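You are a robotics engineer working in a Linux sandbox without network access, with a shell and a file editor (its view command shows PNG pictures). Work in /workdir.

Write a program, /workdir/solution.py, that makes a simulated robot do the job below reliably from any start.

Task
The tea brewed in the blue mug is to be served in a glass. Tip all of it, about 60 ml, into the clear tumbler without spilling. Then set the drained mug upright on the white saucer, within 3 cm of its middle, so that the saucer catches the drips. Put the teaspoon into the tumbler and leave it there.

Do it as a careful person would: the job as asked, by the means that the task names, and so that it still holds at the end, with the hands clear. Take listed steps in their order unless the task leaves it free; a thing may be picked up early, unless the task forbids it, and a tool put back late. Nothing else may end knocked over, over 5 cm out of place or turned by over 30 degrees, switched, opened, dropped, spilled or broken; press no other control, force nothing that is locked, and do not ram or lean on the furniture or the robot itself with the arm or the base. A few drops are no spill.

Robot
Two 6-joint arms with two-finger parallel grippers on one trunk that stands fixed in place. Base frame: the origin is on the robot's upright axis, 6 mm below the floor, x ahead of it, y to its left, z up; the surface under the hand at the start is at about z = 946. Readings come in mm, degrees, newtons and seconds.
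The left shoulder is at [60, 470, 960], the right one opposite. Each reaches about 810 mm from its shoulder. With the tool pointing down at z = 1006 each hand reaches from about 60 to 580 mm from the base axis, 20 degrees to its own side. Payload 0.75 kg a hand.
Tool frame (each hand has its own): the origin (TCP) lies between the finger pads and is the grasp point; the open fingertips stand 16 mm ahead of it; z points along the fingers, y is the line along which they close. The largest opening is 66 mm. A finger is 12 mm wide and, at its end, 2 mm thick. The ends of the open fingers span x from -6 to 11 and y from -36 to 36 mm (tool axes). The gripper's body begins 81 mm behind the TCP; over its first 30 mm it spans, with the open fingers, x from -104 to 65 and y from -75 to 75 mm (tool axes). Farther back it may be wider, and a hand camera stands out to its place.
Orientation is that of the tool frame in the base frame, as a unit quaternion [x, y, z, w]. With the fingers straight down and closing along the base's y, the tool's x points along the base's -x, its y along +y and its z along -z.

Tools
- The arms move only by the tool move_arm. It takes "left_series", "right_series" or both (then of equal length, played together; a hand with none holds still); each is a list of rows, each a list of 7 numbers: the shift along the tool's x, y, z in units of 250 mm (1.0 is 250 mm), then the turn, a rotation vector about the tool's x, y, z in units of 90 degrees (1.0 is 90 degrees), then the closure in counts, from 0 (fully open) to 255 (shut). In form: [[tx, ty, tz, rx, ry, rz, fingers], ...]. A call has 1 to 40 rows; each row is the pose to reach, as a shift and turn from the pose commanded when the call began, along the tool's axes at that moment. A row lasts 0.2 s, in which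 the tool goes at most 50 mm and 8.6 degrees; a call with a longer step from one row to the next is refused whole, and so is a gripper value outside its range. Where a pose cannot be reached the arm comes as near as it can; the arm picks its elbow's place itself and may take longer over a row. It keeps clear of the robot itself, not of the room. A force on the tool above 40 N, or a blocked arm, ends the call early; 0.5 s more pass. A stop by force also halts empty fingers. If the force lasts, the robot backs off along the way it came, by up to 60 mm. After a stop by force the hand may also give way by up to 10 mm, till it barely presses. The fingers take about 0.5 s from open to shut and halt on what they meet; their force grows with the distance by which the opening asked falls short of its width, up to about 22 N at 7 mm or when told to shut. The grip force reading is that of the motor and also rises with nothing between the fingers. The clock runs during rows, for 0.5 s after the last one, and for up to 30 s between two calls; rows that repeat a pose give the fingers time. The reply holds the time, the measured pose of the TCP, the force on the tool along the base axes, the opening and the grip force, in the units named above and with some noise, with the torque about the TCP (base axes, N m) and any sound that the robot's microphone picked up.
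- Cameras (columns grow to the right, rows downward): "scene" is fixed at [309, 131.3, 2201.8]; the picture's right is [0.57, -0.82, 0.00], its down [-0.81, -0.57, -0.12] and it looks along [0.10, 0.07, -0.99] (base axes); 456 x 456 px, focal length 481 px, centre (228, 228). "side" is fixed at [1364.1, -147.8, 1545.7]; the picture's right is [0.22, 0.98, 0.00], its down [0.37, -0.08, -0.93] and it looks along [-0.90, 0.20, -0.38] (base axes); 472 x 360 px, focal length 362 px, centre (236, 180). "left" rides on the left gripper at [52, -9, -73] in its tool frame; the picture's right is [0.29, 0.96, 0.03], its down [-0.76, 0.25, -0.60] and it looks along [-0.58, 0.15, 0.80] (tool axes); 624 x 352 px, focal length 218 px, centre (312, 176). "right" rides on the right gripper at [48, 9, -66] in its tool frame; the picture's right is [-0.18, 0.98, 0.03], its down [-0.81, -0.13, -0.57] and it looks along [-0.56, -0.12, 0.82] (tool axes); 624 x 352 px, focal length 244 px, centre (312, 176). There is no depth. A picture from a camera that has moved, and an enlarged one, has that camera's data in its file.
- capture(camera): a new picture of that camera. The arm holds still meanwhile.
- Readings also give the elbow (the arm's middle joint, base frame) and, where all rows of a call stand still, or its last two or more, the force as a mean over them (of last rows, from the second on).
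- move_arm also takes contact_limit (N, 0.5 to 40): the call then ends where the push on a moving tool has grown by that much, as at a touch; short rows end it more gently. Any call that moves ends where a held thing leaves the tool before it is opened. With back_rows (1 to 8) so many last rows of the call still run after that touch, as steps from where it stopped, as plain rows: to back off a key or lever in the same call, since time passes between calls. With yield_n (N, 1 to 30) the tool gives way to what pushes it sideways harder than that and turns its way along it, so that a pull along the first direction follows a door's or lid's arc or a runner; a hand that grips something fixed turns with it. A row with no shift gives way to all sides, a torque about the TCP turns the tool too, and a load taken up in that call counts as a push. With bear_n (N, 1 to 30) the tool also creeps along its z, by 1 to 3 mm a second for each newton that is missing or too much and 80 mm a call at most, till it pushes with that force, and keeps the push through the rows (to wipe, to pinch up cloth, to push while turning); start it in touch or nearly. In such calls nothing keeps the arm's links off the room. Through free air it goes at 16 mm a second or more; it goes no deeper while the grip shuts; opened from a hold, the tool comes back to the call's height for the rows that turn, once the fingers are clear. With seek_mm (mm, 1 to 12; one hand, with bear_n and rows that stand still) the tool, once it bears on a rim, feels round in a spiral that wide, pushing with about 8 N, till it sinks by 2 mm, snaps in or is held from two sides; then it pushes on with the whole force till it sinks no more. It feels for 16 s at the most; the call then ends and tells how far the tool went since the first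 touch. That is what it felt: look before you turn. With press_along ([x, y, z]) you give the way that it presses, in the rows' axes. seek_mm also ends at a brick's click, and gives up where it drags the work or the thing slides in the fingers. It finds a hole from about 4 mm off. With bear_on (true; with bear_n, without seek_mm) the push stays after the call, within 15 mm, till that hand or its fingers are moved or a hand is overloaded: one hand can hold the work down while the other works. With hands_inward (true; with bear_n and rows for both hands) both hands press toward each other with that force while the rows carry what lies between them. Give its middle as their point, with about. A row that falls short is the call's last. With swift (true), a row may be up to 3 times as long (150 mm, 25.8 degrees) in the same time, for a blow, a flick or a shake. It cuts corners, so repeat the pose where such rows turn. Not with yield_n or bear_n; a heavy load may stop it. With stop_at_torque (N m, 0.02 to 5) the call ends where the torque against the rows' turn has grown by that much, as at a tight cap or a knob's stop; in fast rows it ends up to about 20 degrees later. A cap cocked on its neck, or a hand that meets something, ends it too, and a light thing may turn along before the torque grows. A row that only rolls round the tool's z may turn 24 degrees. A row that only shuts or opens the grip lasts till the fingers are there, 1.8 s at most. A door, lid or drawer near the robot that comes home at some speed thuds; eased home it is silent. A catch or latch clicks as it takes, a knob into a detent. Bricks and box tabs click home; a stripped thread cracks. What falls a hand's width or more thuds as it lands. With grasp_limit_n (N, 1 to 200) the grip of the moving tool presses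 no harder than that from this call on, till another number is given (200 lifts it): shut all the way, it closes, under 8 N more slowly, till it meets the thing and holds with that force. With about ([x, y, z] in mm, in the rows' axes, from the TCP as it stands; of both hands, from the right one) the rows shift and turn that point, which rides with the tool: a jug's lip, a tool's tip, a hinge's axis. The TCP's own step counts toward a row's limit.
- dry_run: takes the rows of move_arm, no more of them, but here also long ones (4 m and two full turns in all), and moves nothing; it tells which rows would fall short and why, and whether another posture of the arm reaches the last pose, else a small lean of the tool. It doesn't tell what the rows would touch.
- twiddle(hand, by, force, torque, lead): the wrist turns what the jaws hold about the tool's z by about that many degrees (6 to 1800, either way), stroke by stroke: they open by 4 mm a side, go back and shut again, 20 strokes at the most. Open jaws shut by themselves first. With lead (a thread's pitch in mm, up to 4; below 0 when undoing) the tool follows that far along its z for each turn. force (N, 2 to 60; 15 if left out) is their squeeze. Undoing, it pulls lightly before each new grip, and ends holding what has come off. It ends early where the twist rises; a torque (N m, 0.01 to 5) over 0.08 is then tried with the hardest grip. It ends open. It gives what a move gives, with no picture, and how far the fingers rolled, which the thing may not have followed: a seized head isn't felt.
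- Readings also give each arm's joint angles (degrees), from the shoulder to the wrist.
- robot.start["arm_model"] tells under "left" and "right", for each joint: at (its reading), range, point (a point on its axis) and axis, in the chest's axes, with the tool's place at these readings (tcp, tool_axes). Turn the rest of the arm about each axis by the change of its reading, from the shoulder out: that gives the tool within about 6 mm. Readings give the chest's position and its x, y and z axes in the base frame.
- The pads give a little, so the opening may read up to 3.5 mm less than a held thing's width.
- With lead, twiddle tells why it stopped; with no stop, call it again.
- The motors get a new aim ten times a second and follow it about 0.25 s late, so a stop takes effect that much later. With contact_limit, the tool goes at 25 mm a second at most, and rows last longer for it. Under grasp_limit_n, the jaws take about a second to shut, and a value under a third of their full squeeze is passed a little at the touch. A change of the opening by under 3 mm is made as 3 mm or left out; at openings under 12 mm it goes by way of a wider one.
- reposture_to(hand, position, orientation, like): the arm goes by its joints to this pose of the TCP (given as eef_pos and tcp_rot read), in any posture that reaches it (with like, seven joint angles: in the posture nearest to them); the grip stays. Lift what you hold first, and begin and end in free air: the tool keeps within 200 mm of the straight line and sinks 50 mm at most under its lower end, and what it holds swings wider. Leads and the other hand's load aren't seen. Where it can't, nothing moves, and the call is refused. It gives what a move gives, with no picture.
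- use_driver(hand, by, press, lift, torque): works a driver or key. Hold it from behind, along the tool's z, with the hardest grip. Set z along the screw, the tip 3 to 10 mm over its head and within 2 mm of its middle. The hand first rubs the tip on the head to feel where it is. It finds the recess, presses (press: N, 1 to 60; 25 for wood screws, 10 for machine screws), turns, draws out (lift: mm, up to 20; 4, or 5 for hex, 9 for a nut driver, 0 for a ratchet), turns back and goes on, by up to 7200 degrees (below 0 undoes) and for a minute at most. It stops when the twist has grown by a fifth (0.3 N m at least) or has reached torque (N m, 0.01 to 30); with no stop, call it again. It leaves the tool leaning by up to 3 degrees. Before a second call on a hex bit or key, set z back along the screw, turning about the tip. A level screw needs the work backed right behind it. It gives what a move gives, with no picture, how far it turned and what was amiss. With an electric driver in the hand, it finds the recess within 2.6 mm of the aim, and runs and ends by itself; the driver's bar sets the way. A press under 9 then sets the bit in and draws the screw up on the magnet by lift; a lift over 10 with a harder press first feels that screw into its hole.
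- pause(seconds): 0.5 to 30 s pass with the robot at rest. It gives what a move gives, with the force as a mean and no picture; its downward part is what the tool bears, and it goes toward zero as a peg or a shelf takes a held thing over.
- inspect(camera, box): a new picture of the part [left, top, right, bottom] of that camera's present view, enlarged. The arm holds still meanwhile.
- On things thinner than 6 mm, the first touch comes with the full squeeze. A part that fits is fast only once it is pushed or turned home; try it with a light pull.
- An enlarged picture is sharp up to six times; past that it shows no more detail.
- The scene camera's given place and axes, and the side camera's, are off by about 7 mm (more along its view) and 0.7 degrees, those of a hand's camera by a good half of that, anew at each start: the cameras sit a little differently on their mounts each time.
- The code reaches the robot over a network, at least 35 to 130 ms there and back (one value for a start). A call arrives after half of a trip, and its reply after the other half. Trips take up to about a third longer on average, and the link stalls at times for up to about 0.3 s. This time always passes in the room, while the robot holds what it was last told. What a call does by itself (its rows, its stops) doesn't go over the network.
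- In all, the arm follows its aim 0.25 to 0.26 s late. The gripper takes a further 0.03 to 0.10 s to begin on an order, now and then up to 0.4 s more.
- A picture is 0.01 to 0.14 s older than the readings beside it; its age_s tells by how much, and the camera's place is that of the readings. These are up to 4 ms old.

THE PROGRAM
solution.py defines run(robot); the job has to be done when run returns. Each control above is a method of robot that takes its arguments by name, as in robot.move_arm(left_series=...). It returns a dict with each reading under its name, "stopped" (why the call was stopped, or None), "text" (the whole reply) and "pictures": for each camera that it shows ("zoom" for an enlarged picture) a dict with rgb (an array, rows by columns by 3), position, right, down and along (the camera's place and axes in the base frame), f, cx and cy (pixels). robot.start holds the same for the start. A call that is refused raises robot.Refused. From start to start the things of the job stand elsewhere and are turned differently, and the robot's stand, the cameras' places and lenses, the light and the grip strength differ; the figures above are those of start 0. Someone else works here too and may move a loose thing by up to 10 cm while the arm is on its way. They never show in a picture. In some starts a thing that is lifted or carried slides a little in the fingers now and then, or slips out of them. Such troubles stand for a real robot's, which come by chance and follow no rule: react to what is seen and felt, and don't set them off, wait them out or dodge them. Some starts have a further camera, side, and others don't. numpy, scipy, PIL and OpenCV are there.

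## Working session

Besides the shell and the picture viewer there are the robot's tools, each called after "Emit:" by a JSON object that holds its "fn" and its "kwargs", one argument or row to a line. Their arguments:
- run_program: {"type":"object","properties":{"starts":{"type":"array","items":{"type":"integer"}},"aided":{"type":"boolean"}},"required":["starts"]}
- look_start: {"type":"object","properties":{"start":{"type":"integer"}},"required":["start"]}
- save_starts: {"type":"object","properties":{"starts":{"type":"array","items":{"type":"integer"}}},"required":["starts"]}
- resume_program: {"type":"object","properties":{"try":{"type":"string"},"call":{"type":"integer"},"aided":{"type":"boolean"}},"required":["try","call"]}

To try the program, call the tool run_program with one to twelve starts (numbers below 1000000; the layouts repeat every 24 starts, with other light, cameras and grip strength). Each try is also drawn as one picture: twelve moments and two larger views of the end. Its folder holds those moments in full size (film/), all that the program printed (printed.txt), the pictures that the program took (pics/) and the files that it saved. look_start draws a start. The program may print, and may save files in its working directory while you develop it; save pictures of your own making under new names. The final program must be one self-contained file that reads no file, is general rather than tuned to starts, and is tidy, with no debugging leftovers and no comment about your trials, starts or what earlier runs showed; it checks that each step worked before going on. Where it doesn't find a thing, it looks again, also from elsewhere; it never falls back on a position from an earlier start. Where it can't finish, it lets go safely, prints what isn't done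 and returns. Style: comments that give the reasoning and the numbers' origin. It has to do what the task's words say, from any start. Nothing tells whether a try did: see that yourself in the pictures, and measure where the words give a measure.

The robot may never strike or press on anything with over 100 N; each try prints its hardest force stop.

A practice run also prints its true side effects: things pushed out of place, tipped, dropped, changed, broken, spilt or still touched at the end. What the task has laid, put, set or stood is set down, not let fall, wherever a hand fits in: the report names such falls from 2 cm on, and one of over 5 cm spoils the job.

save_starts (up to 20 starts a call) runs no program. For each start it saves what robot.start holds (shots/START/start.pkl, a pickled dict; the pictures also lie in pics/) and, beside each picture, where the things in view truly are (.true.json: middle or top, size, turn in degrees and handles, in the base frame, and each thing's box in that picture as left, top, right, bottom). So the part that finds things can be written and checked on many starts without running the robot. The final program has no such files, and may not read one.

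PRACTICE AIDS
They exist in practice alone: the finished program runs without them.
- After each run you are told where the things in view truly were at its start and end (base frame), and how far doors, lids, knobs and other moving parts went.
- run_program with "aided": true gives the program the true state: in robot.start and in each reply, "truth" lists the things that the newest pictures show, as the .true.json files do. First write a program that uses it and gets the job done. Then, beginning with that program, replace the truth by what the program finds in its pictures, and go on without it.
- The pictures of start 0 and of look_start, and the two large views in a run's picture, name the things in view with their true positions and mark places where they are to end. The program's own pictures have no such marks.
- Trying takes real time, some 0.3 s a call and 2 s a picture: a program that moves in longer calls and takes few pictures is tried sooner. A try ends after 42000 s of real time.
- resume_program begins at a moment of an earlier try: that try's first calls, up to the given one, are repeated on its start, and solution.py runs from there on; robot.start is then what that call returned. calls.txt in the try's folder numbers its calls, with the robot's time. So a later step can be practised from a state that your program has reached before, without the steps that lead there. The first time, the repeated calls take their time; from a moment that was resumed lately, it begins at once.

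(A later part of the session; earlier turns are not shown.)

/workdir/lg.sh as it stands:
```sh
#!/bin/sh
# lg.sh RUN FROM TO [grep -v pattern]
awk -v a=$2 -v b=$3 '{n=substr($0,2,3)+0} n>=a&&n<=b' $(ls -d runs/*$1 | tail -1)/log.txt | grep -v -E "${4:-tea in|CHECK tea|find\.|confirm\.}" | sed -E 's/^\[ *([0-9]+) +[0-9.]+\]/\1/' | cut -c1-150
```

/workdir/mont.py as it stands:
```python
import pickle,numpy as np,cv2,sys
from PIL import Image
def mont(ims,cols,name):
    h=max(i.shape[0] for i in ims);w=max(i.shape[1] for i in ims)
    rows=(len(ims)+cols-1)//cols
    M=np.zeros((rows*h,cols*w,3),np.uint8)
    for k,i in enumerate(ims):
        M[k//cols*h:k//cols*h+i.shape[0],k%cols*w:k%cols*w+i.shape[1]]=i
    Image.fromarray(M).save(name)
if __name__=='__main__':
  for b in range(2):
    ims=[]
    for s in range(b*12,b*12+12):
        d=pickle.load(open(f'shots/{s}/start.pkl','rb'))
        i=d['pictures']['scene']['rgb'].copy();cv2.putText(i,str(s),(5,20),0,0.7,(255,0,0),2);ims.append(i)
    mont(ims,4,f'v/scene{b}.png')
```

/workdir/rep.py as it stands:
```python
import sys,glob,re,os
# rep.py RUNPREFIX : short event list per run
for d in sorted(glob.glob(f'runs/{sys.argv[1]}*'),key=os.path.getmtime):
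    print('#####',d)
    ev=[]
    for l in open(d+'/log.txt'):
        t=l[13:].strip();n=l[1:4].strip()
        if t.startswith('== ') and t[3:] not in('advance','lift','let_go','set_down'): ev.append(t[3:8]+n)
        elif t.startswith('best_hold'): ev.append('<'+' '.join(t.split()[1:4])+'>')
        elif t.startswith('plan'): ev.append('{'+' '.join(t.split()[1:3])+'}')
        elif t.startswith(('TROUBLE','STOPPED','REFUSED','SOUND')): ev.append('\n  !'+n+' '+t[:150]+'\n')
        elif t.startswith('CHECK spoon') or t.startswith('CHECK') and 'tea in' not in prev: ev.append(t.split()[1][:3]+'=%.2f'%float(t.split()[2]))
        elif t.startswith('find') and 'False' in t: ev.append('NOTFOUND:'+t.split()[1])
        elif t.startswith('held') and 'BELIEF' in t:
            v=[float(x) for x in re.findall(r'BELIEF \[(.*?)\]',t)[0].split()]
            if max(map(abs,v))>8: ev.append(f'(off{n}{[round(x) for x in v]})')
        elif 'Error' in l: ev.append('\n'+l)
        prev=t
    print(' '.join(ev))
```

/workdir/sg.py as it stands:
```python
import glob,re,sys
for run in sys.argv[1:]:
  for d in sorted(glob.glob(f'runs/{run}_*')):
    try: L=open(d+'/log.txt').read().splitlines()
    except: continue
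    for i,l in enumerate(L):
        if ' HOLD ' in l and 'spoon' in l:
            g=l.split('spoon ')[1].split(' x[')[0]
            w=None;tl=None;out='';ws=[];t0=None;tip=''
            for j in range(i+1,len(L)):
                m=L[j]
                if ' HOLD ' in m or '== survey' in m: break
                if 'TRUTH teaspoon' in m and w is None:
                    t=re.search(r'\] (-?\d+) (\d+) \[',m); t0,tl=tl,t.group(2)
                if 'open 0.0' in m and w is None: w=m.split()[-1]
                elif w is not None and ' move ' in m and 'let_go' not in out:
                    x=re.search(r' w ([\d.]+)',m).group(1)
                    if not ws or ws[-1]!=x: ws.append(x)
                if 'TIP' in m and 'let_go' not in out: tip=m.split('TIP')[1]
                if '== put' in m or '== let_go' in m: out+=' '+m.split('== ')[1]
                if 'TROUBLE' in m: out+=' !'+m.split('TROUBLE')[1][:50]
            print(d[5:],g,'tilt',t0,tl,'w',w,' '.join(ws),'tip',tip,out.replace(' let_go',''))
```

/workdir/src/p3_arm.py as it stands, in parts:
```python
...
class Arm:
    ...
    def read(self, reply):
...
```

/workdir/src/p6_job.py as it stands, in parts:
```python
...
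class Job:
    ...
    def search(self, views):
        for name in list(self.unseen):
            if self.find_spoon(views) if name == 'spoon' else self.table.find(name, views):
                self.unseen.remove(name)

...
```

Emit:
{"fn": "run_program", "kwargs": {
  "starts": [108,109,110,111,112,113,114,115,116,117,118,119],
  "aided": true
}}

```text
start 108: the program ran to its end; ended at 296 s after 238 calls; force stops 0; side effects: none; picture: runs/037_start108/film.png
truly, at the start (base frame, mm): blue mug middle [695.0, -179.0, 991.0], turned -94.0 degrees; tumbler middle [620.0, 87.0, 990.0], turned 73.0 degrees; saucer middle [413.0, -181.0, 954.0], turned 109.0 degrees; teaspoon middle [472.0, 152.0, 951.0], turned 86.0 degrees; bamboo trivet middle [459.0, -568.0, 948.0], turned -65.0 degrees; milk jug middle [649.0, 586.0, 994.0], turned 61.0 degrees
truly, at the end (base frame, mm): blue mug middle [407.0, -164.0, 998.0], turned 108.0 degrees; tumbler middle [620.0, 87.0, 990.0], turned 73.0 degrees; saucer middle [413.0, -181.0, 954.0], turned 109.0 degrees; teaspoon middle [631.0, 80.0, 1011.0], turned 164.0 degrees; bamboo trivet middle [459.0, -568.0, 948.0], turned -65.0 degrees; milk jug middle [649.0, 586.0, 994.0], turned 61.0 degrees
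truly, parts that move: near cable flap turns from 0 (shut) to 100 (open) degrees: -0 at the start, -0 to -0 on the way, -0 at the end; far cable flap turns from 0 (shut) to 100 (open) degrees: -0 at the start, -0 to -0 on the way, -0 at the end
Trouble: the spoon is no longer where it was
Done.
clock 295.6 calls 238

start 109: the program ran to its end; ended at 230 s after 194 calls; force stops 0; side effects: none; picture: runs/037_start109/film.png
truly, at the start (base frame, mm): blue mug middle [617.0, -346.0, 982.0], turned -97.0 degrees; tumbler middle [678.0, -191.0, 980.0], turned -60.0 degrees; saucer middle [462.0, -226.0, 944.0], turned -97.0 degrees; teaspoon middle [552.0, 56.0, 941.0], turned -120.0 degrees; milk jug middle [650.0, 323.0, 984.0], turned 101.0 degrees
truly, at the end (base frame, mm): blue mug middle [455.0, -243.0, 988.0], turned -120.0 degrees; tumbler middle [678.0, -191.0, 980.0], turned -60.0 degrees; saucer middle [462.0, -226.0, 944.0], turned -97.0 degrees; teaspoon middle [690.0, -187.0, 1002.0], turned -171.0 degrees; milk jug middle [650.0, 323.0, 984.0], turned 101.0 degrees
truly, parts that move: near cable flap turns from 0 (shut) to 100 (open) degrees: -0 at the start, -0 to -0 on the way, -0 at the end; far cable flap turns from 0 (shut) to 100 (open) degrees: -0 at the start, -0 to -0 on the way, -0 at the end
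Trouble: the spoon is no longer where it was
Done.
clock 229.4 calls 194

start 110: the program ran to its end; ended at 137 s after 124 calls; force stops 0; side effects: none; picture: runs/037_start110/film.png
truly, at the start (base frame, mm): blue mug middle [613.0, 249.0, 994.0], turned -80.0 degrees; tumbler middle [640.0, 437.0, 993.0], turned -108.0 degrees; saucer middle [468.0, 30.0, 957.0], turned 11.0 degrees; teaspoon middle [423.0, 515.0, 954.0], turned 69.0 degrees; bamboo trivet middle [491.0, -192.0, 950.0], turned -62.0 degrees
truly, at the end (base frame, mm): blue mug middle [458.0, 18.0, 1000.0], turned -120.0 degrees; tumbler middle [640.0, 437.0, 993.0], turned -108.0 degrees; saucer middle [468.0, 30.0, 957.0], turned 11.0 degrees; teaspoon middle [651.0, 431.0, 1014.0], turned 164.0 degrees; bamboo trivet middle [491.0, -192.0, 950.0], turned -62.0 degrees
truly, parts that move: near cable flap turns from 0 (shut) to 100 (open) degrees: -0 at the start, -0 to -0 on the way, -0 at the end; far cable flap turns from 0 (shut) to 100 (open) degrees: -0 at the start, -0 to -0 on the way, -0 at the end
Done.
clock 136.6 calls 124

start 111: the program ran to its end; ended at 178 s after 149 calls; force stops 0; side effects: none; picture: runs/037_start111/film.png
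truly, at the start (base frame, mm): blue mug middle [646.0, 167.0, 995.0], turned -77.0 degrees; tumbler middle [676.0, 357.0, 993.0], turned 161.0 degrees; saucer middle [471.0, -20.0, 957.0], turned 175.0 degrees; teaspoon middle [455.0, 479.0, 954.0], turned 126.0 degrees; bamboo trivet middle [521.0, -295.0, 952.0], turned -67.0 degrees
truly, at the end (base frame, mm): blue mug middle [458.0, -28.0, 1001.0], turned -125.0 degrees; tumbler middle [676.0, 357.0, 993.0], turned 161.0 degrees; saucer middle [471.0, -20.0, 957.0], turned 175.0 degrees; teaspoon middle [688.0, 352.0, 1015.0], turned 173.0 degrees; bamboo trivet middle [521.0, -295.0, 952.0], turned -67.0 degrees
truly, parts that move: near cable flap turns from 0 (shut) to 100 (open) degrees: -0 at the start, -0 to -0 on the way, -0 at the end; far cable flap turns from 0 (shut) to 100 (open) degrees: -0 at the start, -0 to -0 on the way, -0 at the end
Trouble: the left hand does not see the spoon where it should be
Done.
clock 177.1 calls 149

start 112: the program ran to its end; ended at 158 s after 126 calls; force stops 0; side effects: none; picture: runs/037_start112/film.png
truly, at the start (base frame, mm): blue mug middle [731.0, -163.0, 988.0], turned -79.0 degrees; tumbler middle [593.0, 21.0, 987.0], turned -5.0 degrees; saucer middle [444.0, 6.0, 951.0], turned 2.0 degrees; teaspoon middle [524.0, 209.0, 948.0], turned 103.0 degrees; bamboo trivet middle [520.0, -404.0, 945.0], turned -53.0 degrees
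truly, at the end (base frame, mm): blue mug middle [445.0, -13.0, 994.0], turned -87.0 degrees; tumbler middle [593.0, 21.0, 987.0], turned -5.0 degrees; saucer middle [444.0, 6.0, 951.0], turned 2.0 degrees; teaspoon middle [599.0, 10.0, 1008.0], turned 120.0 degrees; bamboo trivet middle [520.0, -404.0, 945.0], turned -53.0 degrees
truly, parts that move: near cable flap turns from 0 (shut) to 100 (open) degrees: -0 at the start, -0 to -0 on the way, -0 at the end; far cable flap turns from 0 (shut) to 100 (open) degrees: -0 at the start, -0 to -0 on the way, -0 at the end
Done.
clock 157.4 calls 126

start 113: the program ran to its end; ended at 188 s after 228 calls; force stops 0; side effects: none; picture: runs/037_start113/film.png
truly, at the start (base frame, mm): blue mug middle [706.0, 288.0, 989.0], turned -72.0 degrees; tumbler middle [547.0, 444.0, 987.0], turned 8.0 degrees; saucer middle [441.0, 61.0, 951.0], turned 118.0 degrees; teaspoon middle [388.0, 432.0, 948.0], turned -63.0 degrees
truly, at the end (base frame, mm): blue mug middle [434.0, 43.0, 995.0], turned -91.0 degrees; tumbler middle [547.0, 444.0, 987.0], turned 8.0 degrees; saucer middle [441.0, 61.0, 951.0], turned 118.0 degrees; teaspoon middle [552.0, 457.0, 1009.0], turned -123.0 degrees
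truly, parts that move: near cable flap turns from 0 (shut) to 100 (open) degrees: -0 at the start, -0 to -0 on the way, -0 at the end; far cable flap turns from 0 (shut) to 100 (open) degrees: -0 at the start, -0 to -0 on the way, -0 at the end
Trouble: the saucer is not to be seen
Trouble: the saucer is not to be seen
Done.
clock 187.1 calls 228

start 114: the program ran to its end; ended at 146 s after 124 calls; force stops 0; side effects: none; picture: runs/037_start114/film.png
truly, at the start (base frame, mm): blue mug middle [670.0, 111.0, 994.0], turned -97.0 degrees; tumbler middle [603.0, 386.0, 992.0], turned 102.0 degrees; saucer middle [412.0, 142.0, 956.0], turned -95.0 degrees; teaspoon middle [602.0, 484.0, 953.0], turned 32.0 degrees; bamboo trivet middle [494.0, -260.0, 951.0], turned -50.0 degrees
truly, at the end (base frame, mm): blue mug middle [414.0, 126.0, 1000.0], turned -80.0 degrees; tumbler middle [603.0, 386.0, 992.0], turned 102.0 degrees; saucer middle [412.0, 142.0, 956.0], turned -95.0 degrees; teaspoon middle [609.0, 370.0, 1015.0], turned 149.0 degrees; bamboo trivet middle [494.0, -260.0, 951.0], turned -50.0 degrees
truly, parts that move: near cable flap turns from 0 (shut) to 100 (open) degrees: -0 at the start, -0 to -0 on the way, -0 at the end; far cable flap turns from 0 (shut) to 100 (open) degrees: -0 at the start, -0 to -0 on the way, -0 at the end
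Done.
clock 145.1 calls 124

start 115: the program ran to its end; ended at 472 s after 358 calls; force stops 0; side effects: none; picture: runs/037_start115/film.png
truly, at the start (base frame, mm): blue mug middle [648.0, -266.0, 997.0], turned -79.0 degrees; tumbler middle [616.0, -145.0, 995.0], turned 137.0 degrees; saucer middle [402.0, -190.0, 959.0], turned -166.0 degrees; teaspoon middle [450.0, 116.0, 956.0], turned 72.0 degrees; bamboo trivet middle [459.0, -552.0, 953.0], turned -93.0 degrees
truly, at the end (base frame, mm): blue mug middle [412.0, -205.0, 1003.0], turned -50.0 degrees; tumbler middle [616.0, -145.0, 995.0], turned 137.0 degrees; saucer middle [402.0, -190.0, 959.0], turned -166.0 degrees; teaspoon middle [627.0, -139.0, 1017.0], turned -131.0 degrees; bamboo trivet middle [459.0, -552.0, 953.0], turned -93.0 degrees
truly, parts that move: near cable flap turns from 0 (shut) to 100 (open) degrees: -0 at the start, -0 to -0 on the way, -0 at the end; far cable flap turns from 0 (shut) to 100 (open) degrees: -0 at the start, -0 to -0 on the way, -0 at the end
Trouble: the spoon is no longer where it was
Trouble: the left arm stopped in row 5 (left hand): the held thing left the tool; the commanded pose is now the measured one
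Trouble: the right arm stopped in row 7 (right hand): the held thing left the tool; the commanded pose is now the measured one
Trouble: the jaws shut to 0.0 mm, which is not the spoon
Trouble: the right arm stopped in row 7 (right hand): the held thing left the tool; the commanded pose is now the measured one
Done.
clock 471.0 calls 358

start 116: the program ran to its end; ended at 324 s after 271 calls; force stops 0; side effects: none; picture: runs/037_start116/film.png
truly, at the start (base frame, mm): blue mug middle [710.0, -170.0, 996.0], turned -91.0 degrees; tumbler middle [586.0, 66.0, 995.0], turned 12.0 degrees; saucer middle [538.0, -181.0, 959.0], turned 162.0 degrees; teaspoon middle [445.0, 119.0, 956.0], turned -15.0 degrees; bamboo trivet middle [470.0, -477.0, 953.0], turned -100.0 degrees; milk jug middle [614.0, 542.0, 999.0], turned 76.0 degrees; sugar bowl lid middle [723.0, 479.0, 1025.0], turned -138.0 degrees
truly, at the end (base frame, mm): blue mug middle [529.0, -197.0, 1003.0], turned -116.0 degrees; tumbler middle [586.0, 66.0, 995.0], turned 12.0 degrees; saucer middle [538.0, -181.0, 959.0], turned 162.0 degrees; teaspoon middle [597.0, 59.0, 1016.0], turned 150.0 degrees; bamboo trivet middle [470.0, -477.0, 953.0], turned -100.0 degrees; milk jug middle [614.0, 542.0, 999.0], turned 76.0 degrees
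truly, parts that move: near cable flap turns from 0 (shut) to 100 (open) degrees: -0 at the start, -0 to -0 on the way, -0 at the end; far cable flap turns from 0 (shut) to 100 (open) degrees: -0 at the start, -0 to -0 on the way, -0 at the end
Trouble: the mug has slid too far in the fingers to be tipped this way
Done.
clock 323.5 calls 271

start 117: the program ran to its end; ended at 196 s after 171 calls; force stops 0; side effects: none; picture: runs/037_start117/film.png
truly, at the start (base frame, mm): blue mug middle [615.0, -35.0, 991.0], turned -105.0 degrees; tumbler middle [576.0, 109.0, 990.0], turned -109.0 degrees; saucer middle [347.0, -61.0, 954.0], turned -17.0 degrees; teaspoon middle [587.0, 258.0, 951.0], turned 22.0 degrees; bamboo trivet middle [411.0, -423.0, 948.0], turned -124.0 degrees; milk jug middle [664.0, 551.0, 994.0], turned 117.0 degrees
truly, at the end (base frame, mm): blue mug middle [335.0, -75.0, 997.0], turned -138.0 degrees; tumbler middle [577.0, 109.0, 990.0], turned -109.0 degrees; saucer middle [347.0, -61.0, 954.0], turned -17.0 degrees; teaspoon middle [581.0, 95.0, 1012.0], turned 133.0 degrees; bamboo trivet middle [411.0, -423.0, 948.0], turned -124.0 degrees; milk jug middle [664.0, 551.0, 994.0], turned 117.0 degrees
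truly, parts that move: near cable flap turns from 0 (shut) to 100 (open) degrees: -0 at the start, -0 to -0 on the way, -0 at the end; far cable flap turns from 0 (shut) to 100 (open) degrees: -0 at the start, -0 to -0 on the way, -0 at the end
Done.
clock 195.0 calls 171

start 118: the program ran to its end; ended at 213 s after 173 calls; force stops 0; side effects: none; picture: runs/037_start118/film.png
truly, at the start (base frame, mm): blue mug middle [636.0, -425.0, 993.0], turned -95.0 degrees; tumbler middle [446.0, -96.0, 991.0], turned -149.0 degrees; saucer middle [405.0, -470.0, 955.0], turned -147.0 degrees; teaspoon middle [342.0, -77.0, 952.0], turned -124.0 degrees; bamboo trivet middle [469.0, -697.0, 949.0], turned -98.0 degrees; milk jug middle [621.0, 315.0, 995.0], turned 136.0 degrees
truly, at the end (base frame, mm): blue mug middle [421.0, -483.0, 999.0], turned -46.0 degrees; tumbler middle [446.0, -96.0, 991.0], turned -149.0 degrees; saucer middle [405.0, -470.0, 955.0], turned -147.0 degrees; teaspoon middle [449.0, -84.0, 1013.0], turned -114.0 degrees; bamboo trivet middle [469.0, -697.0, 949.0], turned -98.0 degrees; milk jug middle [621.0, 315.0, 995.0], turned 136.0 degrees
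truly, parts that move: near cable flap turns from 0 (shut) to 100 (open) degrees: -0 at the start, -0 to -0 on the way, -0 at the end; far cable flap turns from 0 (shut) to 100 (open) degrees: -0 at the start, -0 to -0 on the way, -0 at the end
Done.
clock 212.0 calls 173

start 119: the program ran to its end; ended at 244 s after 194 calls; force stops 0; side effects: none; picture: runs/037_start119/film.png
truly, at the start (base frame, mm): blue mug middle [617.0, -306.0, 996.0], turned -85.0 degrees; tumbler middle [666.0, -161.0, 995.0], turned -111.0 degrees; saucer middle [381.0, -297.0, 959.0], turned 127.0 degrees; teaspoon middle [512.0, 163.0, 956.0], turned -45.0 degrees; bamboo trivet middle [405.0, -647.0, 953.0], turned -99.0 degrees
truly, at the end (base frame, mm): blue mug middle [378.0, -314.0, 1002.0], turned -121.0 degrees; tumbler middle [666.0, -161.0, 995.0], turned -111.0 degrees; saucer middle [381.0, -297.0, 959.0], turned 127.0 degrees; teaspoon middle [671.0, -149.0, 1016.0], turned -104.0 degrees; bamboo trivet middle [405.0, -647.0, 953.0], turned -99.0 degrees
truly, parts that move: near cable flap turns from 0 (shut) to 100 (open) degrees: -0 at the start, -0 to -0 on the way, -0 at the end; far cable flap turns from 0 (shut) to 100 (open) degrees: -0 at the start, -0 to -0 on the way, -0 at the end
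Trouble: the spoon is no longer where it was
Done.
clock 243.9 calls 194
```

```bash
cd /workdir && python3 rep.py 037 | cut -c1-380; ./lg.sh 037_start113 0 30 | grep -v 'move\|TRUTH' | cut -c1-150 | head -32; python3 sg.py 036 037
```

```text
##### runs/037_start110
surve0 <0.74 left 1> take6 {0.46 1.0} pour30 tea=0.24 {1.21 0.0} (off46[-8, 3, -2]) stand46 (off47[-8, 4, -2]) surve65 spo=0.00 <1.11 left 1> take71 {0.91 1.0} put_i103 surve119 spo=0.23 leave124
##### runs/037_start114
surve0 <12.77 left 1> <17.39 left 1> take6 (off27[15, -2, -1]) (off28[14, -3, -2]) (off29[0, 0, -8]) {0.64 1.0} (off31[-7, -1, -12]) pour31 (off32[-7, -1, -13]) (off33[-7, -1, -13]) (off35[-7, -15, 1]) (off42[-1, 1, 10]) tea=0.33 {1.8 1.0} stand47 surve66 spo=0.00 <2.98 left 1> take72 {1.38 1.0} put_i103 (off112[-8, 0, 3]) surve119 spo=0.23 leave124
##### runs/037_start113
surve0 <3.18 left 1> <3.84 left 1> take6 {2.54 1.0} pour30 tea=0.25 {2.56 0.0} stand46 surve66 NOTFOUND:saucer spo=0.00 <1.08 left 1> take85 {0.88 1.0} put_i115 surve131 NOTFOUND:saucer spo=0.32 NOTFOUND:saucer NOTFOUND:saucer 
  !176 TROUBLE in advance the saucer is not to be seen
 surve176 NOTFOUND:saucer spo=0.32 NOTFOUND:saucer NOTFOUND:saucer 
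  !221 TROUBLE in advance the saucer is not to be seen
 surve221 spo=0.32 leave228
##### runs/037_start118
surve0 <1.49 right 1> take6 (off26[15, 5, 2]) (off27[7, 9, -1]) {1.57 1.0} (off29[2, 11, 2]) pour29 (off30[2, 10, 2]) tea=0.22 {0.54 0.5} stand45 surve65 spo=0.00 <6.01 left 1> <1.42 right 1> take71 {inf 1.0} {1.32 1.0} put_a99 surve115 spo=0.00 <2.4 right 1> take121 {1.34 1.0} put_i152 surve168 spo=0.23 leave173
##### runs/037_start117
surve0 <inf None> <3.19 right 1> take6 (off28[15, -4, -1]) {inf 1.0} {2.63 0.0} put_a29 (off30[8, 8, -7]) surve46 <0.86 left 1> take52 (off73[15, 6, 1]) {0.98 1.0} pour76 (off80[6, 0, 9]) tea=0.21 {0.36 0.5} stand92 surve114 spo=0.00 <2.16 left 1> take120 {1.28 1.0} (off150[-10, 0, 1]) put_i150 (off151[-9, 0, 2]) surve166 spo=0.18 leave171
##### runs/037_start112
surve0 <5.32 right 1> <6.84 right 1> take6 (off26[10, 1, 0]) (off27[12, 3, 0]) {4.53 1.0} {6.47 0.5} pour30 tea=0.24 {2.87 0.5} stand46 surve69 spo=0.00 <8.5 left 1> <7.31 left 1> take75 {8.08 1.0} {7.02 1.0} put_i105 surve121 spo=0.14 leave126
##### runs/037_start111
surve0 <3.41 left 1> <4.09 left 1> take6 {0.83 1.0} pour30 tea=0.33 {1.49 0.0} stand46 surve68 spo=0.00 <3.42 left 1> <1.51 left 1> take74 
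  !88 TROUBLE in take the left hand does not see the spoon where it should be
 surve92 spo=0.00 <3.68 left 1> <2.91 left 1> take98 {2.75 1.0} (off128[-9, -8, 4]) put_i128 (off129[-9, -8, 3]) surve144 spo=0.23 leave149
##### runs/037_start109
surve0 <2.41 right 1> take6 (off27[9, 5, 3]) {1.43 1.0} pour30 tea=0.29 {0.73 0.5} stand46 surve66 spo=0.00 <inf None> <6.95 left 1> take72 {inf 1.0} {3.68 1.0} put_a99 surve115 spo=0.00 <2.53 right 1> take121 
  !132 TROUBLE in confirm the spoon is no longer where it was
 surve136 spo=0.00 <4.34 right 1> <5.59 right 1> take142 {4.3 1.0} {5.53 1.0} put_i173 surve189 spo=0.21 leave194
##### runs/037_start119
surve0 <1.9 right 1> take6 (off26[9, 6, 1]) {3.91 1.0} {1.99 0.5} pour29 tea=0.31 {2.76 0.5} stand45 surve64 spo=0.00 <inf None> <8.17 left 1> take70 
  !81 TROUBLE in confirm the spoon is no longer where it was
 surve85 spo=0.00 <inf None> <8.69 left 1> take91 {inf 1.0} {7.7 1.0} put_a120 surve137 spo=0.00 <4.23 right 1> <7.4 right 1> take143 {3.35 1.0} {6.91 1.0} put_i173 surve189 spo=0.17 leave194
##### runs/037_start108
surve0 <inf None> <8.01 right 1> take6 (off27[8, 1, 1]) {inf 1.0} {7.68 0.5} put_a28 surve44 <4.22 left 1> <7.45 right 1> take50 (off70[13, -2, 1]) {3.26 1.0} {2.66 0.5} (off73[11, -5, -4]) pour73 (off74[11, -5, -4]) tea=0.34 {14.25 0.5282083277586365} {5.61 0.05641665551727304} put_a87 (off88[-10, 0, -9]) (off89[-3, -1, -10]) surve109 spo=0.00 <2.07 right 1> take115 (off135[10
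  !177 TROUBLE in confirm the spoon is no longer where it was
 surve181 spo=0.00 <3.28 left 1> <3.43 left 1> take187 {2.48 1.0} (off217[-8, 2, 5]) put_i217 (off220[-8, 1, 5]) (off222[-10, 2, 4]) (off224[-11, 2, 4]) (off226[-10, 2, 6]) surve233 spo=0.20 leave238
##### runs/037_start116
surve0 <60.05 right 1> <8.66 right 1> take6 (off28[12, 1, 0]) (off29[13, 3, 1]) {inf 1.0} {7.24 1.0} put_a30 surve47 <3.75 left 1> <7.51 left 1> take53 (off75[16, -5, 1]) {3.7 1.0} {7.36 0.5} (off78[16, -7, 4]) pour78 (off79[16, -8, 4]) 
  !85 TROUBLE in pour the mug has slid too far in the fingers to be tipped this way
 recov85 surve86 {7.26 1.0} {11.85 0.1864366300451672} pour92 tea=0.24 {inf 0.27248634444619835} {14.32 0.27248634444619835} put_a106 surve122 spo=0.00 <6.37 right 1> <1.7 left 1> take128 (off148[10, 10, 1]) {inf 0.0} {1.38 0.5} put_a149 (off150[9, -4, 1]) surve166 spo=0.00 <0.56 right 1> take172 (off192[10, -5, 0]) {1.11 0.0} stand195 surve213 spo=0.00 <2.14 left 1> take219 {1
##### runs/037_start115
surve0 <1.21 right 1> take6 (off26[10, 7, 0]) {3.41 1.0} {1.65 0.5} pour29 tea=0.43 {1.17 0.5} stand45 surve64 spo=0.00 <7.11 right 1> <4.85 right 1> take70 
  !77 TROUBLE in confirm the spoon is no longer where it was
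 surve81 spo=0.00 <inf None> <3.12 left 1> take87 
  !116 STOPPED move_arm stopped in row 5 (left hand): the held thing left the tool; the commanded pose is now the measured one
 
  !117 TROUBLE in carry the left arm stopped in row 5 (left hand): the held thing left the tool; the commanded pose is now the measured one
 recov117 surve121 spo=0.00 <inf None> <3.09 left 1> take127 {inf 1.0} {2.62 1.0} put_a155 surve172 spo=0.00 <4.58 right 1> <3.62 right 1> take178 
  !206 STOPPED move_arm stopped in row 7 (right hand): the held thing left the tool; the commanded pose is now the measured one
 
  !207 TROUBLE in carry the right arm stopped in row 7 (right hand): the held thing left the tool; the commanded pose is now the measured one
 recov207 surve211 spo=0.00 <6.24 right 1> <7.28 right 1> take217 
  !245 TROUBLE in take the jaws shut to 0.0 mm, which is not the spoon
 surve249 spo=0.00 <4.23 right 1> <7.07 right 1> take255 
  !282 STOPPED move_arm stopped in row 7 (right hand): the held thing left the tool; the commanded pose is now the measured one
 
  !283 TROUBLE in carry the right arm stopped in row 7 (right hand): the held thing left the tool; the commanded pose is now the measured one
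 recov283 surve287 spo=0.00 NOTFOUND:spoon spo=0.00 <5.27 right 1> <7.6 right 1> take308 (off334[-8, 10, -8]) {2.05 1.0} put_i337 (off340[-2, -7, 9]) (off342[-3, -5, 8]) (off344[-5, -8, 9]) (off346[-1, -6, 10]) surve353 spo=0.24 leave358
0 == survey
2 find saucer ('[446.3 67.4 940.0]', '0', 'above', '2.2')
3 find glass ('[549.3 454.0 940.0]', '0', 'above', '13.4')
5 find mug ('[704.3 314.3 940.0]', '-71.3', 'above', '9.5')
6 find spoon ('[388.2 441.9 940.0]', '-62.6', 'above', '18.6')
6 level -9.5 {'saucer': '[450 66.8]', 'glass': '[552.2 449.9]', 'mug': '[705.8 311.6]', 'spoon': '[392.2 438.2]'}
6 == advance
6 best_hold 3.18 left 1 mug p[69 8 44] z[-0.17 0.87 -0.46] x[-0.3 -0.48 -0.82] serves=True
6 best_hold 3.84 left 1 mug p[69 8 44] z[-0.17 0.87 -0.46] x[-0.3 -0.48 -0.82] serves=True
6 HOLD left 1 mug p[69 8 44] z[-0.17 0.87 -0.46] x[-0.3 -0.48 -0.82] serves=True
6 == take
7  swing l at [611 268 1181] off [-0.4 0.4 1.1 0.2 0 0.2] q [-32 17 65 47 53 -32]
10   fit 7 approach.sight_ahead v0.43 s0.03 blue [-1.1 0.3 -5.4 -0.6 0 0.2]
10   fit 7 approach.sight_ahead v0.46 s0.06 blue [0.6 -0.4 1.6 -0.3 -0.1 0.3]
10   fit 7 approach.sight_ahead v0.42 s0.08 blue [-0.7 0 -4.5 0.4 -0.2 0]
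10   fit 7 approach.sight_ahead v0.39 s0.15 blue [-0.9 2.3 2.9 1.3 -0.6 -1.2]
10   fit 7 approach.sight_ahead v0.40 s0.13 blue [-0.4 1.0 4.3 2.4 -0.5 -1.5]
10   fit 7 approach.sight_ahead v0.28 s0.32 blue [-1.0 1.1 -0.1 1.0 0.3 -1.3]
10   fit 7 approach.sight_ahead v0.56 s0.01 blue [1.4 -2.2 3.3 -0.1 0.1 0.2]
13   fit 9 approach.sight_ahead v0.43 s0.64 blue [7.3 1.0 -6.6 -2.0 0.7 1.9]
13   fit 9 approach.sight_ahead v0.45 s0.78 blue [2.7 -3.7 -7.3 -3.9 -2.2 2.0]
13   fit 9 approach.sight_ahead v0.47 s0.79 blue [2.7 -3.6 -5.4 -3.7 -2.6 2.2]
13   fit 9 approach.sight_ahead v0.49 s0.80 blue [-4.8 -4.0 -2.1 -3.3 -2.6 -1.7]
13   fit 9 approach.sight_ahead v0.50 s0.77 blue [-12.0 -4.7 -0.1 -2.7 -2.5 -3.1]
13   fit 9 approach.sight_ahead v0.57 s0.61 blue [-15.5 -4.9 0.7 -1.0 -4.5 -3.2]
13   fit 9 approach.sight_ahead v0.59 s0.49 blue [-14.3 -4.0 0.2 0.7 -4.8 -3.2]
13   learn left d [6.5 3.1 4.6 2.8 0.4 -0.2] res [2.5 0.8 -0.5 -0.5 -2.3 -1.9] slip  sc 3.5
14  open 24.0 24.4
17   fit 11 approach.sight_ahead v0.38 s0.80 blue [8.4 2.9 -3.3 -1.1 -0.5 -0.5]
17   fit 11 approach.sight_ahead v0.38 s0.80 blue [4.5 1.1 -1.6 -1.0 -0.6 -0.8]
17   fit 11 approach.sight_ahead v0.38 s0.78 blue [1.5 -0.1 -0.8 -1.2 -0.1 0.3]
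17   fit 11 approach.sight_ahead v0.38 s0.78 blue [-1.3 -1.4 -0.6 -1.5 0.1 -0.1]
036_start100 p[-11 -3 19] z[0.47 0.21 -0.86] tilt None 18 w None  tip   ! in confirm the spoon is no longer where it was
036_start100 p[-26 0 16] z[0 0 -1.0] tilt None None w 5.9 5.9 tip  [3 -7 2]  put_in_glass
036_start101 p[-5 -3 19] z[-0.47 0.21 -0.86] tilt 13 18 w None  tip   ! in confirm the spoon is no longer where it was
036_start101 p[3 -4 18] z[0 0.47 -0.88] tilt None 16 w 4.3 4.3 tip  [1 4 -5]  put_aside
036_start101 p[-31 0 15] z[0.47 0 -0.88] tilt None 16 w 6.2 6.2 tip  [-5 -5 -3]  put_in_glass
036_start102 p[-26 0 16] z[0 0 -1.0] tilt None None w 6.2 6.2 tip  [0 0 3]  put_in_glass
036_start103 p[-8 3 19] z[-0.24 -0.23 -0.94] tilt None 13 w 5.5 5.5 tip  [-2 -7 -5]  put_aside
036_start103 p[-26 0 18] z[0.47 0 -0.88] tilt None 1 w 6.4 6.4 tip  [-3 4 -1]  put_in_glass
036_start104 p[-20 0 16] z[0 0 -1.0] tilt None None w 6.4 6.4 tip  [-10 1 2]  put_in_glass
036_start105 p[-26 0 16] z[0 0 -1.0] tilt None 2 w 6.4 6.4 tip  [-7 10 1]  put_in_glass
036_start106 p[11 5 19] z[-0.67 -0.35 -0.66] tilt None 11 w 4.2 4.2 tip  [-10 -1 0]  put_aside
036_start106 p[-26 0 18] z[0.47 0 -0.88] tilt None 13 w 6.4 6.4 tip  [-11 2 1]  put_in_glass
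036_start107 p[-23 0 17] z[0.24 0 -0.97] tilt 19 5 w None  tip   ! in confirm the spoon is no longer where it was
036_start107 p[-23 0 17] z[0.24 0 -0.97] tilt None 3 w 6.5 6.5 tip  [2 -5 -4]  put_in_glass
036_start96 p[-14 -3 19] z[0.67 0.18 -0.72] tilt 13 74 w 2.0 2.0 tip  [-8 10 8]  put_in_glass
036_start97 p[-26 0 18] z[0.47 0 -0.88] tilt None 88 w 1.5 1.5 tip  [-6 14 0]  put_in_glass
036_start98 p[-8 3 19] z[-0.24 -0.23 -0.94] tilt 7 18 w None  tip   ! in take the left hand does not see the spoon wher
036_start98 p[0 -2 17] z[-0.47 0.21 -0.86] tilt None 15 w 5.4 5.4 tip  [-4 -1 5]  put_aside
036_start98 p[-26 0 18] z[0.47 0 -0.88] tilt None 18 w 6.2 6.2 tip  [0 -6 0]  put_in_glass
036_start99 p[-23 0 17] z[-0.24 0 -0.97] tilt None 2 w 6.3 6.3 tip  [2 2 0]  put_aside
036_start99 p[-26 0 18] z[0.47 0 -0.88] tilt 1 0 w None  tip   ! in confirm the spoon is no longer where it was
036_start99 p[-14 -3 19] z[0.67 0.18 -0.72] tilt None 3 w 5.5 5.5 1.9 tip  [-5 18 -9]  put_in_glass
037_start108 p[-8 3 19] z[0.24 -0.23 -0.94] tilt 0 0 w None  tip   ! in confirm the spoon is no longer where it was
037_start108 p[-28 0 16] z[0.24 0 -0.97] tilt None 90 w 1.7 1.7 1.4 tip  [-15 -6 7]  put_in_glass
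037_start109 p[11 -5 19] z[-0.67 0.35 -0.66] tilt 13 30 w 4.5 4.5 tip  [-2 4 -1]  put_aside
037_start109 p[-28 0 16] z[0.24 0 -0.97] tilt 5 0 w None  tip   ! in confirm the spoon is no longer where it was
037_start109 p[-13 2 18] z[0.24 -0.23 -0.94] tilt None 1 w 5.1 5.1 tip  [1 0 7]  put_in_glass
037_start110 p[-31 0 15] z[0.47 0 -0.88] tilt None 0 w 6.2 6.2 tip  [4 -5 5]  put_in_glass
037_start111 p[-23 0 17] z[0.24 0 -0.97] tilt 18 0 w None  tip   ! in take the left hand does not see the spoon wher
037_start111 p[-16 2 17] z[0.47 -0.21 -0.86] tilt None 76 w 2.1 2.1 tip  [-14 -12 9]  put_in_glass
037_start112 p[-23 0 17] z[-0.24 0 -0.97] tilt None 0 w 6.4 6.4 tip  [-1 1 1]  put_in_glass
037_start113 p[-26 0 18] z[0.47 0 -0.88] tilt None 1 w 6.5 6.5 tip  [-8 -10 2]  put_in_glass
037_start114 p[-14 3 19] z[0.67 -0.18 -0.72] tilt 5 79 w 1.9 1.9 tip  [-21 -6 7]  put_in_glass
037_start115 p[-34 0 13] z[0.67 0 -0.74] tilt 8 13 w None  tip   ! in confirm the spoon is no longer where it was
037_start115 p[13 4 18] z[-0.47 -0.41 -0.78] tilt None 13 w 4.1 0.0 tip   ! in carry the left arm stopped in row 5 (left hand
037_start115 p[6 5 20] z[-0.24 -0.46 -0.86] tilt None 62 w 1.7 1.7 tip  [-10 9 10]  put_aside
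037_start115 p[-23 0 17] z[0.24 0 -0.97] tilt None 20 w 5.8 0.0 tip   ! in carry the right arm stopped in row 7 (right ha
037_start115 p[-8 -3 19] z[0.24 0.23 -0.94] tilt None None w 0.0 28.1 tip   ! in take the jaws shut to 0.0 mm, which is not the
037_start115 p[-23 0 17] z[0.24 0 -0.97] tilt 18 92 w 1.7 0.0 tip   ! in carry the right arm stopped in row 7 (right ha
037_start115 p[-28 0 16] z[0.24 0 -0.97] tilt 8 91 w 1.7 1.7 tip  [5 -16 11]  put_in_glass
037_start116 p[-28 0 16] z[0.24 0 -0.97] tilt None 2 w 6.4 6.4 tip  [-6 2 0]  put_in_glass
037_start117 p[-23 0 17] z[0.24 0 -0.97] tilt 18 91 w 1.6 1.6 tip  [-19 -1 6]  put_in_glass
037_start118 p[-8 -3 19] z[-0.24 0.23 -0.94] tilt None 0 w 5.4 5.4 1.8 tip  [1 -5 1]  put_aside
037_start118 p[-14 -3 19] z[0.67 0.18 -0.72] tilt None 72 w 1.8 1.8 tip  [-13 -8 8]  put_in_glass
037_start119 p[-12 0 17] z[0.67 0 -0.74] tilt 13 18 w None  tip   ! in confirm the spoon is no longer where it was
037_start119 p[-29 0 17] z[0.67 0 -0.74] tilt None 18 w 6.0 6.0 1.6 tip  [-2 3 4]  put_aside
037_start119 p[-20 0 16] z[0 0 -1.0] tilt None 18 w 6.0 6.0 1.6 tip  [6 -17 9]  put_in_glass
```

```bash
cd /workdir && python3 - <<'EOF'
import cv2,glob,numpy as np
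from mont import mont
d='runs/037_start113/'
ims=[cv2.resize(cv2.imread(d+'pics/000_scene.png'),(700,700))[...,::-1],cv2.resize(cv2.imread(d+'pics/002_zoom.png'),(700,700))[...,::-1]]+[cv2.resize(cv2.imread(d+f'f00{i}.jpg'),(700,700))[...,::-1] for i in (1,2)]
mont(ims,2,'v/a.png')
EOF
```

```text
(no output)
```

View /workdir/v/a.png

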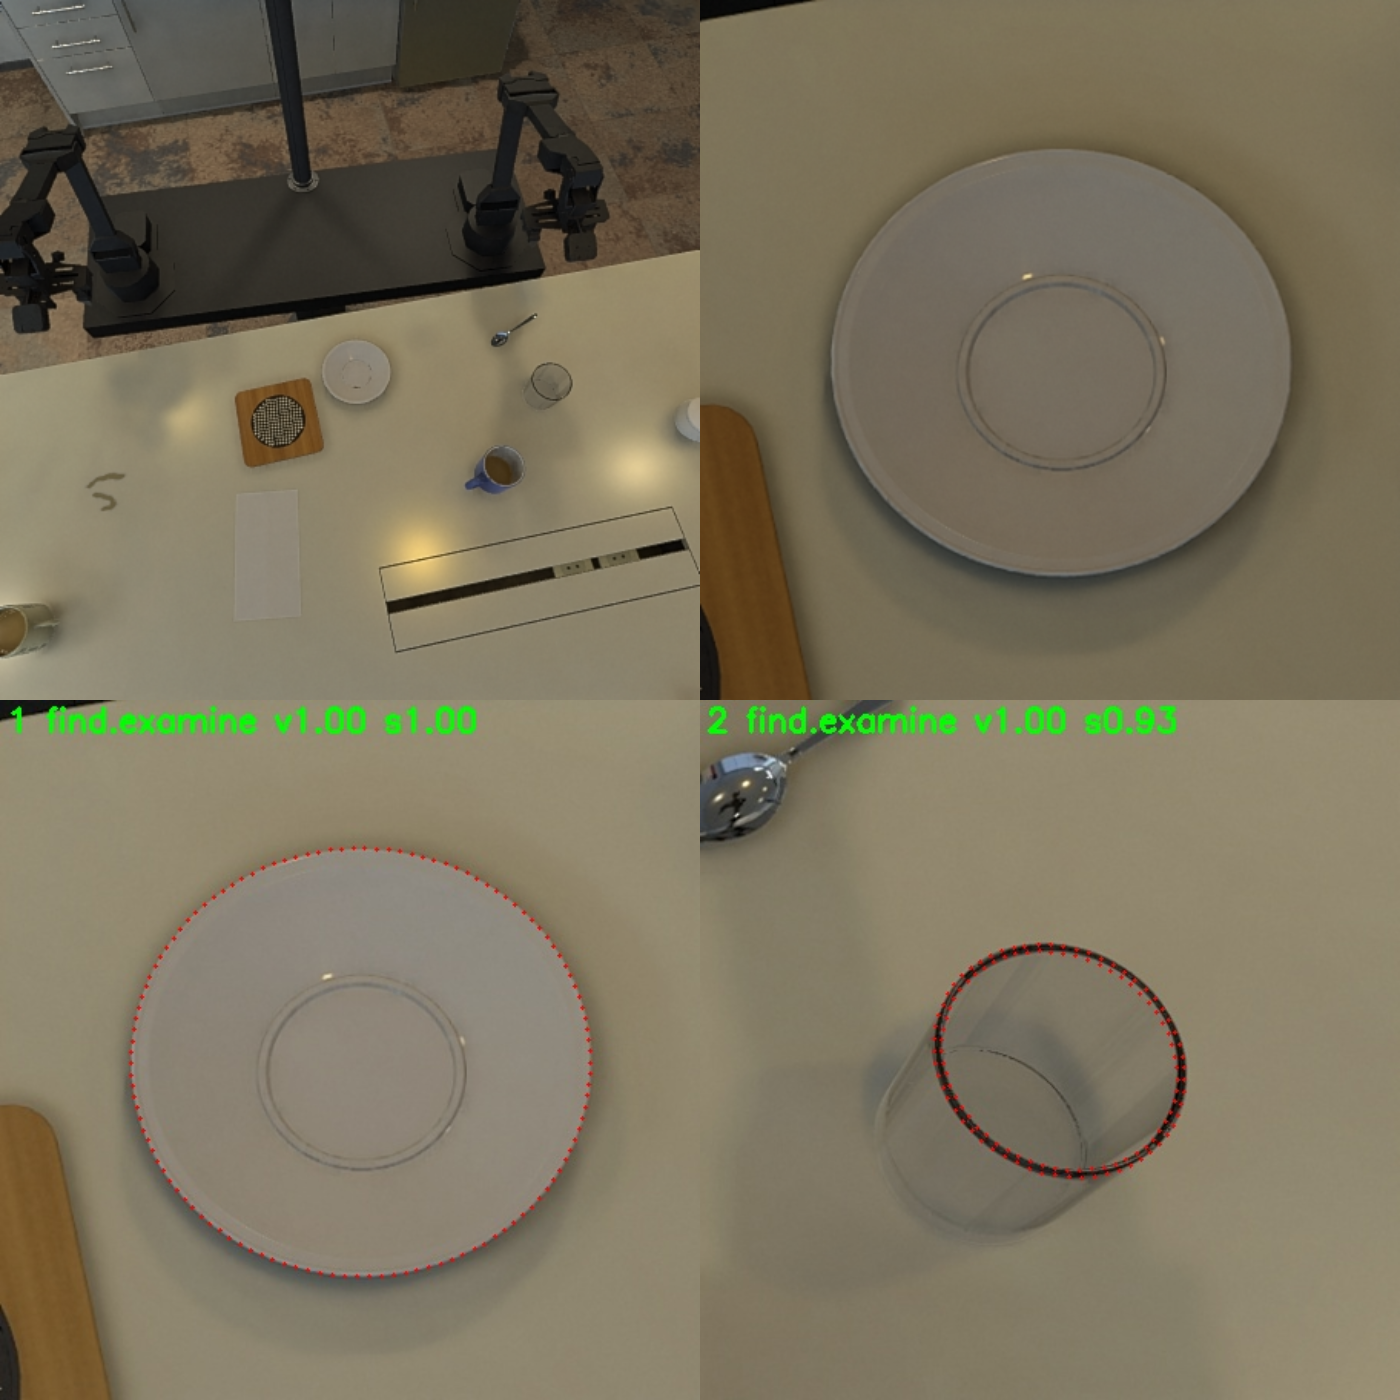

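```bash
cd /workdir && ./lg.sh 037_start113 66 84 | grep 'find' | cut -c1-120; ./lg.sh 037_start113 131 228 | grep 'find' | cut -c1-100 | awk '{ if ($0 ~ /s0.[4-9]/ || $0 ~ /find saucer/) print }'; ./lg.sh 036_start102 149 174 '@@' | grep 'find' | cut -c1-120
```

```text
70 find saucer False
71 find glass ('[552.1 450 940.0]', '0', 'above', '6.8')
73 find mug ('[443.3 65.2 946.0]', '-90.8', 'above', '-3.7')
74 find spoon ('[392.2 438.1 940.0]', '-62.4', 'above', '13.7')
83 find saucer ('[449.8 66.8 940.0]', '0', 'above', '-5.0')
135 find saucer False
156 find saucer False
174 find saucer False
180 find saucer False
201 find saucer False
219 find saucer False
225 find saucer ('[449.8 66.8 940.0]', '0', 'above', '-5.0')
151   fit 58 find.examine v0.81 s0.37 pale [-1.0 -1.4 -3.0 0 0 0]
152   fit 59 find.examine v0.79 s0.48 pale [-0.7 -1.7 -2.8 0 0 0]
153   fit 60 find.examine v1.00 s0.21 pale [-0.8 -1.5 -7.1 0 0 0.0]
153 find saucer False
154   fit 61 find.examine v1.00 s0.99 dark [0.4 -0.3 -0.2 0 0 0.0]
154 find glass ('[489.3 -367.2 940.0]', '0.0', 'above', '-0.2')
155   fit 62 find.examine v1.00 s0.53 blue [-1.0 0.4 -0.5 0 0 -5.2]
156   fit 63 find.examine v1.00 s0.97 blue [-0.8 -0.1 -1.1 0 0 0.5]
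156 find mug ('[385.8 -564.1 946.0]', '-75.8', 'above', '-1.1')
157   fit 64 find.examine v1.00 s0.92 detail [3.2 1.0 8.0 0 0 -0.2]
157 find spoon ('[371.7 -230.3 940.0]', '-172.2', 'above', '8.0')
164   fit 65 find.examine v0.84 s0.46 pale [-1.5 -3.1 -3.7 0 0 0]
165   fit 66 find.examine v1.00 s0.14 pale [-0.9 -2.2 0.9 0 0 0]
166   fit 67 find.examine v0.82 s0.43 pale [0.3 3.0 2.9 0 0 0]
167   fit 68 find.examine v1.00 s0.08 pale [-0.2 1.0 -16.7 0 0 0]
168   fit 69 find.examine v0.89 s0.23 pale [1.7 2.2 4.1 0 0 0]
169   fit 70 find.examine v1.00 s0.50 pale [-5.7 4.6 -8.7 0 0 0.0]
170   fit 71 find.examine v0.00 s0.00 pale [0 0 0 0 0 0.0]
171   fit 72 find.examine v0.00 s0.00 pale [0 0 0 0 0 0.0]
172   fit 73 find.examine v0.00 s0.00 pale [0 0 0 0 0 0.0]
173   fit 74 find.examine v1.00 s0.73 pale [0.3 1.8 2.1 0 0 0]
173 find saucer ('[387.5 -557.7 940.0]', '0', 'above', '2.1')
```

```bash
cd /workdir && ./lg.sh 037_start113 66 228 '@@' | grep 'pale\|find saucer' | cut -c1-100 | awk '{ if ($0 ~ /s0.[4-9]/ || $0 ~ /find saucer/) print }'; python3 - <<'EOF'
import glob,re,numpy as np
R={}
for d in glob.glob('runs/03[5-7]_*')+glob.glob('runs/02[5-7]_*'):
    L=open(d+'/log.txt').read().split('\n');on=False
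    for i,l in enumerate(L):
        if 'stand_on' in l: on=True
        m=re.search(r'find (\w+) \(',l)
        if m:
            f=re.search(r'fit (\d+) \S+ v([\d.]+) s([\d.]+)',L[i-1]);R.setdefault((m[1],on),[]).append((float(f[3]),float(f[2]),d[5:],f[1]))
for k,v in R.items(): print(k,len(v),sorted(v)[:5])
EOF
```

```text
68   fit 28 find.examine v1.00 s0.42 pale [-2.8 -1.0 -0.4 0 0 0.0]
69   fit 29 find.examine v1.00 s0.42 pale [-0.5 0.8 -6.5 0 0 0]
70   fit 30 find.examine v1.00 s0.40 pale [-3.3 -1.1 -1.2 0 0 0.0]
70 find saucer False
83   fit 37 find.examine v1.00 s0.81 pale [-2.4 0.3 -5.0 0 0 0]
83 find saucer ('[449.8 66.8 940.0]', '0', 'above', '-5.0')
134   fit 50 find.examine v1.00 s0.47 pale [1.6 0.8 -1.6 0 0 0]
135 find saucer False
146   fit 56 find.examine v1.00 s0.41 pale [-3.0 -2.8 -18.4 0 0 0]
156 find saucer False
163   fit 67 find.examine v1.00 s0.44 pale [0.2 0.5 11.9 0 0 0.0]
164   fit 68 find.examine v1.00 s0.42 pale [-3.1 -1.7 -15.8 0 0 0.0]
172   fit 76 find.examine v1.00 s0.42 pale [-1.4 -0.2 5.0 0 0 0.0]
174 find saucer False
180 find saucer False
192   fit 87 find.examine v1.00 s0.47 pale [1.5 1.0 -1.4 0 0 0]
201 find saucer False
208   fit 97 find.examine v1.00 s0.43 pale [-3.5 -0.2 -2.0 0 0 0]
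209   fit 98 find.examine v1.00 s0.48 pale [3.7 1.1 1.2 0 0 0]
218   fit 107 find.examine v1.00 s0.44 pale [-5.6 0.6 -5.9 0 0 0.0]
219 find saucer False
223   fit 109 find.examine v1.00 s0.42 pale [-3.7 -0.2 -4.8 0 0 0.0]
225   fit 111 find.examine v1.00 s0.79 pale [-2.4 0.3 -5.0 0 0 0]
225 find saucer ('[449.8 66.8 940.0]', '0', 'above', '-5.0')
('saucer', False) 107 [(0.88, 1.0, '036_start102', '1'), (0.88, 1.0, '036_start102', '31'), (0.91, 1.0, '036_start102', '16'), (0.94, 1.0, '035_start31', '1'), (0.99, 1.0, '026_start11', '1')]
('glass', False) 107 [(0.86, 1.0, '025_start16', '2'), (0.9, 1.0, '035_start43', '2'), (0.91, 1.0, '037_start115', '2'), (0.93, 1.0, '026_start0', '17'), (0.93, 1.0, '027_start44', '64')]
('mug', False) 98 [(0.79, 1.0, '037_start115', '4'), (0.86, 1.0, '025_start20', '4'), (0.86, 1.0, '026_start11', '4'), (0.86, 1.0, '037_start110', '4'), (0.88, 1.0, '036_start97', '19')]
('spoon', False) 107 [(0.66, 1.0, '027_start44', '71'), (0.67, 1.0, '027_start44', '45'), (0.67, 1.0, '027_start44', '59'), (0.67, 1.0, '027_start44', '62'), (0.67, 1.0, '027_start44', '68')]
('saucer', True) 181 [(0.73, 1.0, '036_start102', '74'), (0.76, 1.0, '036_start102', '101'), (0.78, 1.0, '037_start118', '28'), (0.79, 1.0, '037_start113', '111'), (0.79, 1.0, '037_start118', '41')]
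('glass', True) 183 [(0.84, 1.0, '037_start115', '125'), (0.87, 1.0, '026_start0', '60'), (0.89, 1.0, '025_start3', '58'), (0.89, 1.0, '026_start6', '56'), (0.89, 1.0, '035_start43', '58')]
('mug', True) 183 [(0.61, 1.0, '035_start33', '47'), (0.63, 1.0, '035_start33', '31'), (0.82, 1.0, '026_start0', '46'), (0.83, 1.0, '037_start110', '31'), (0.83, 1.0, '037_start110', '47')]
('spoon', True) 116 [(0.6, 1.0, '036_start101', '42'), (0.61, 1.0, '037_start118', '45'), (0.62, 1.0, '027_start27', '66'), (0.62, 1.0, '037_start119', '55'), (0.65, 1.0, '026_start5', '45')]
```

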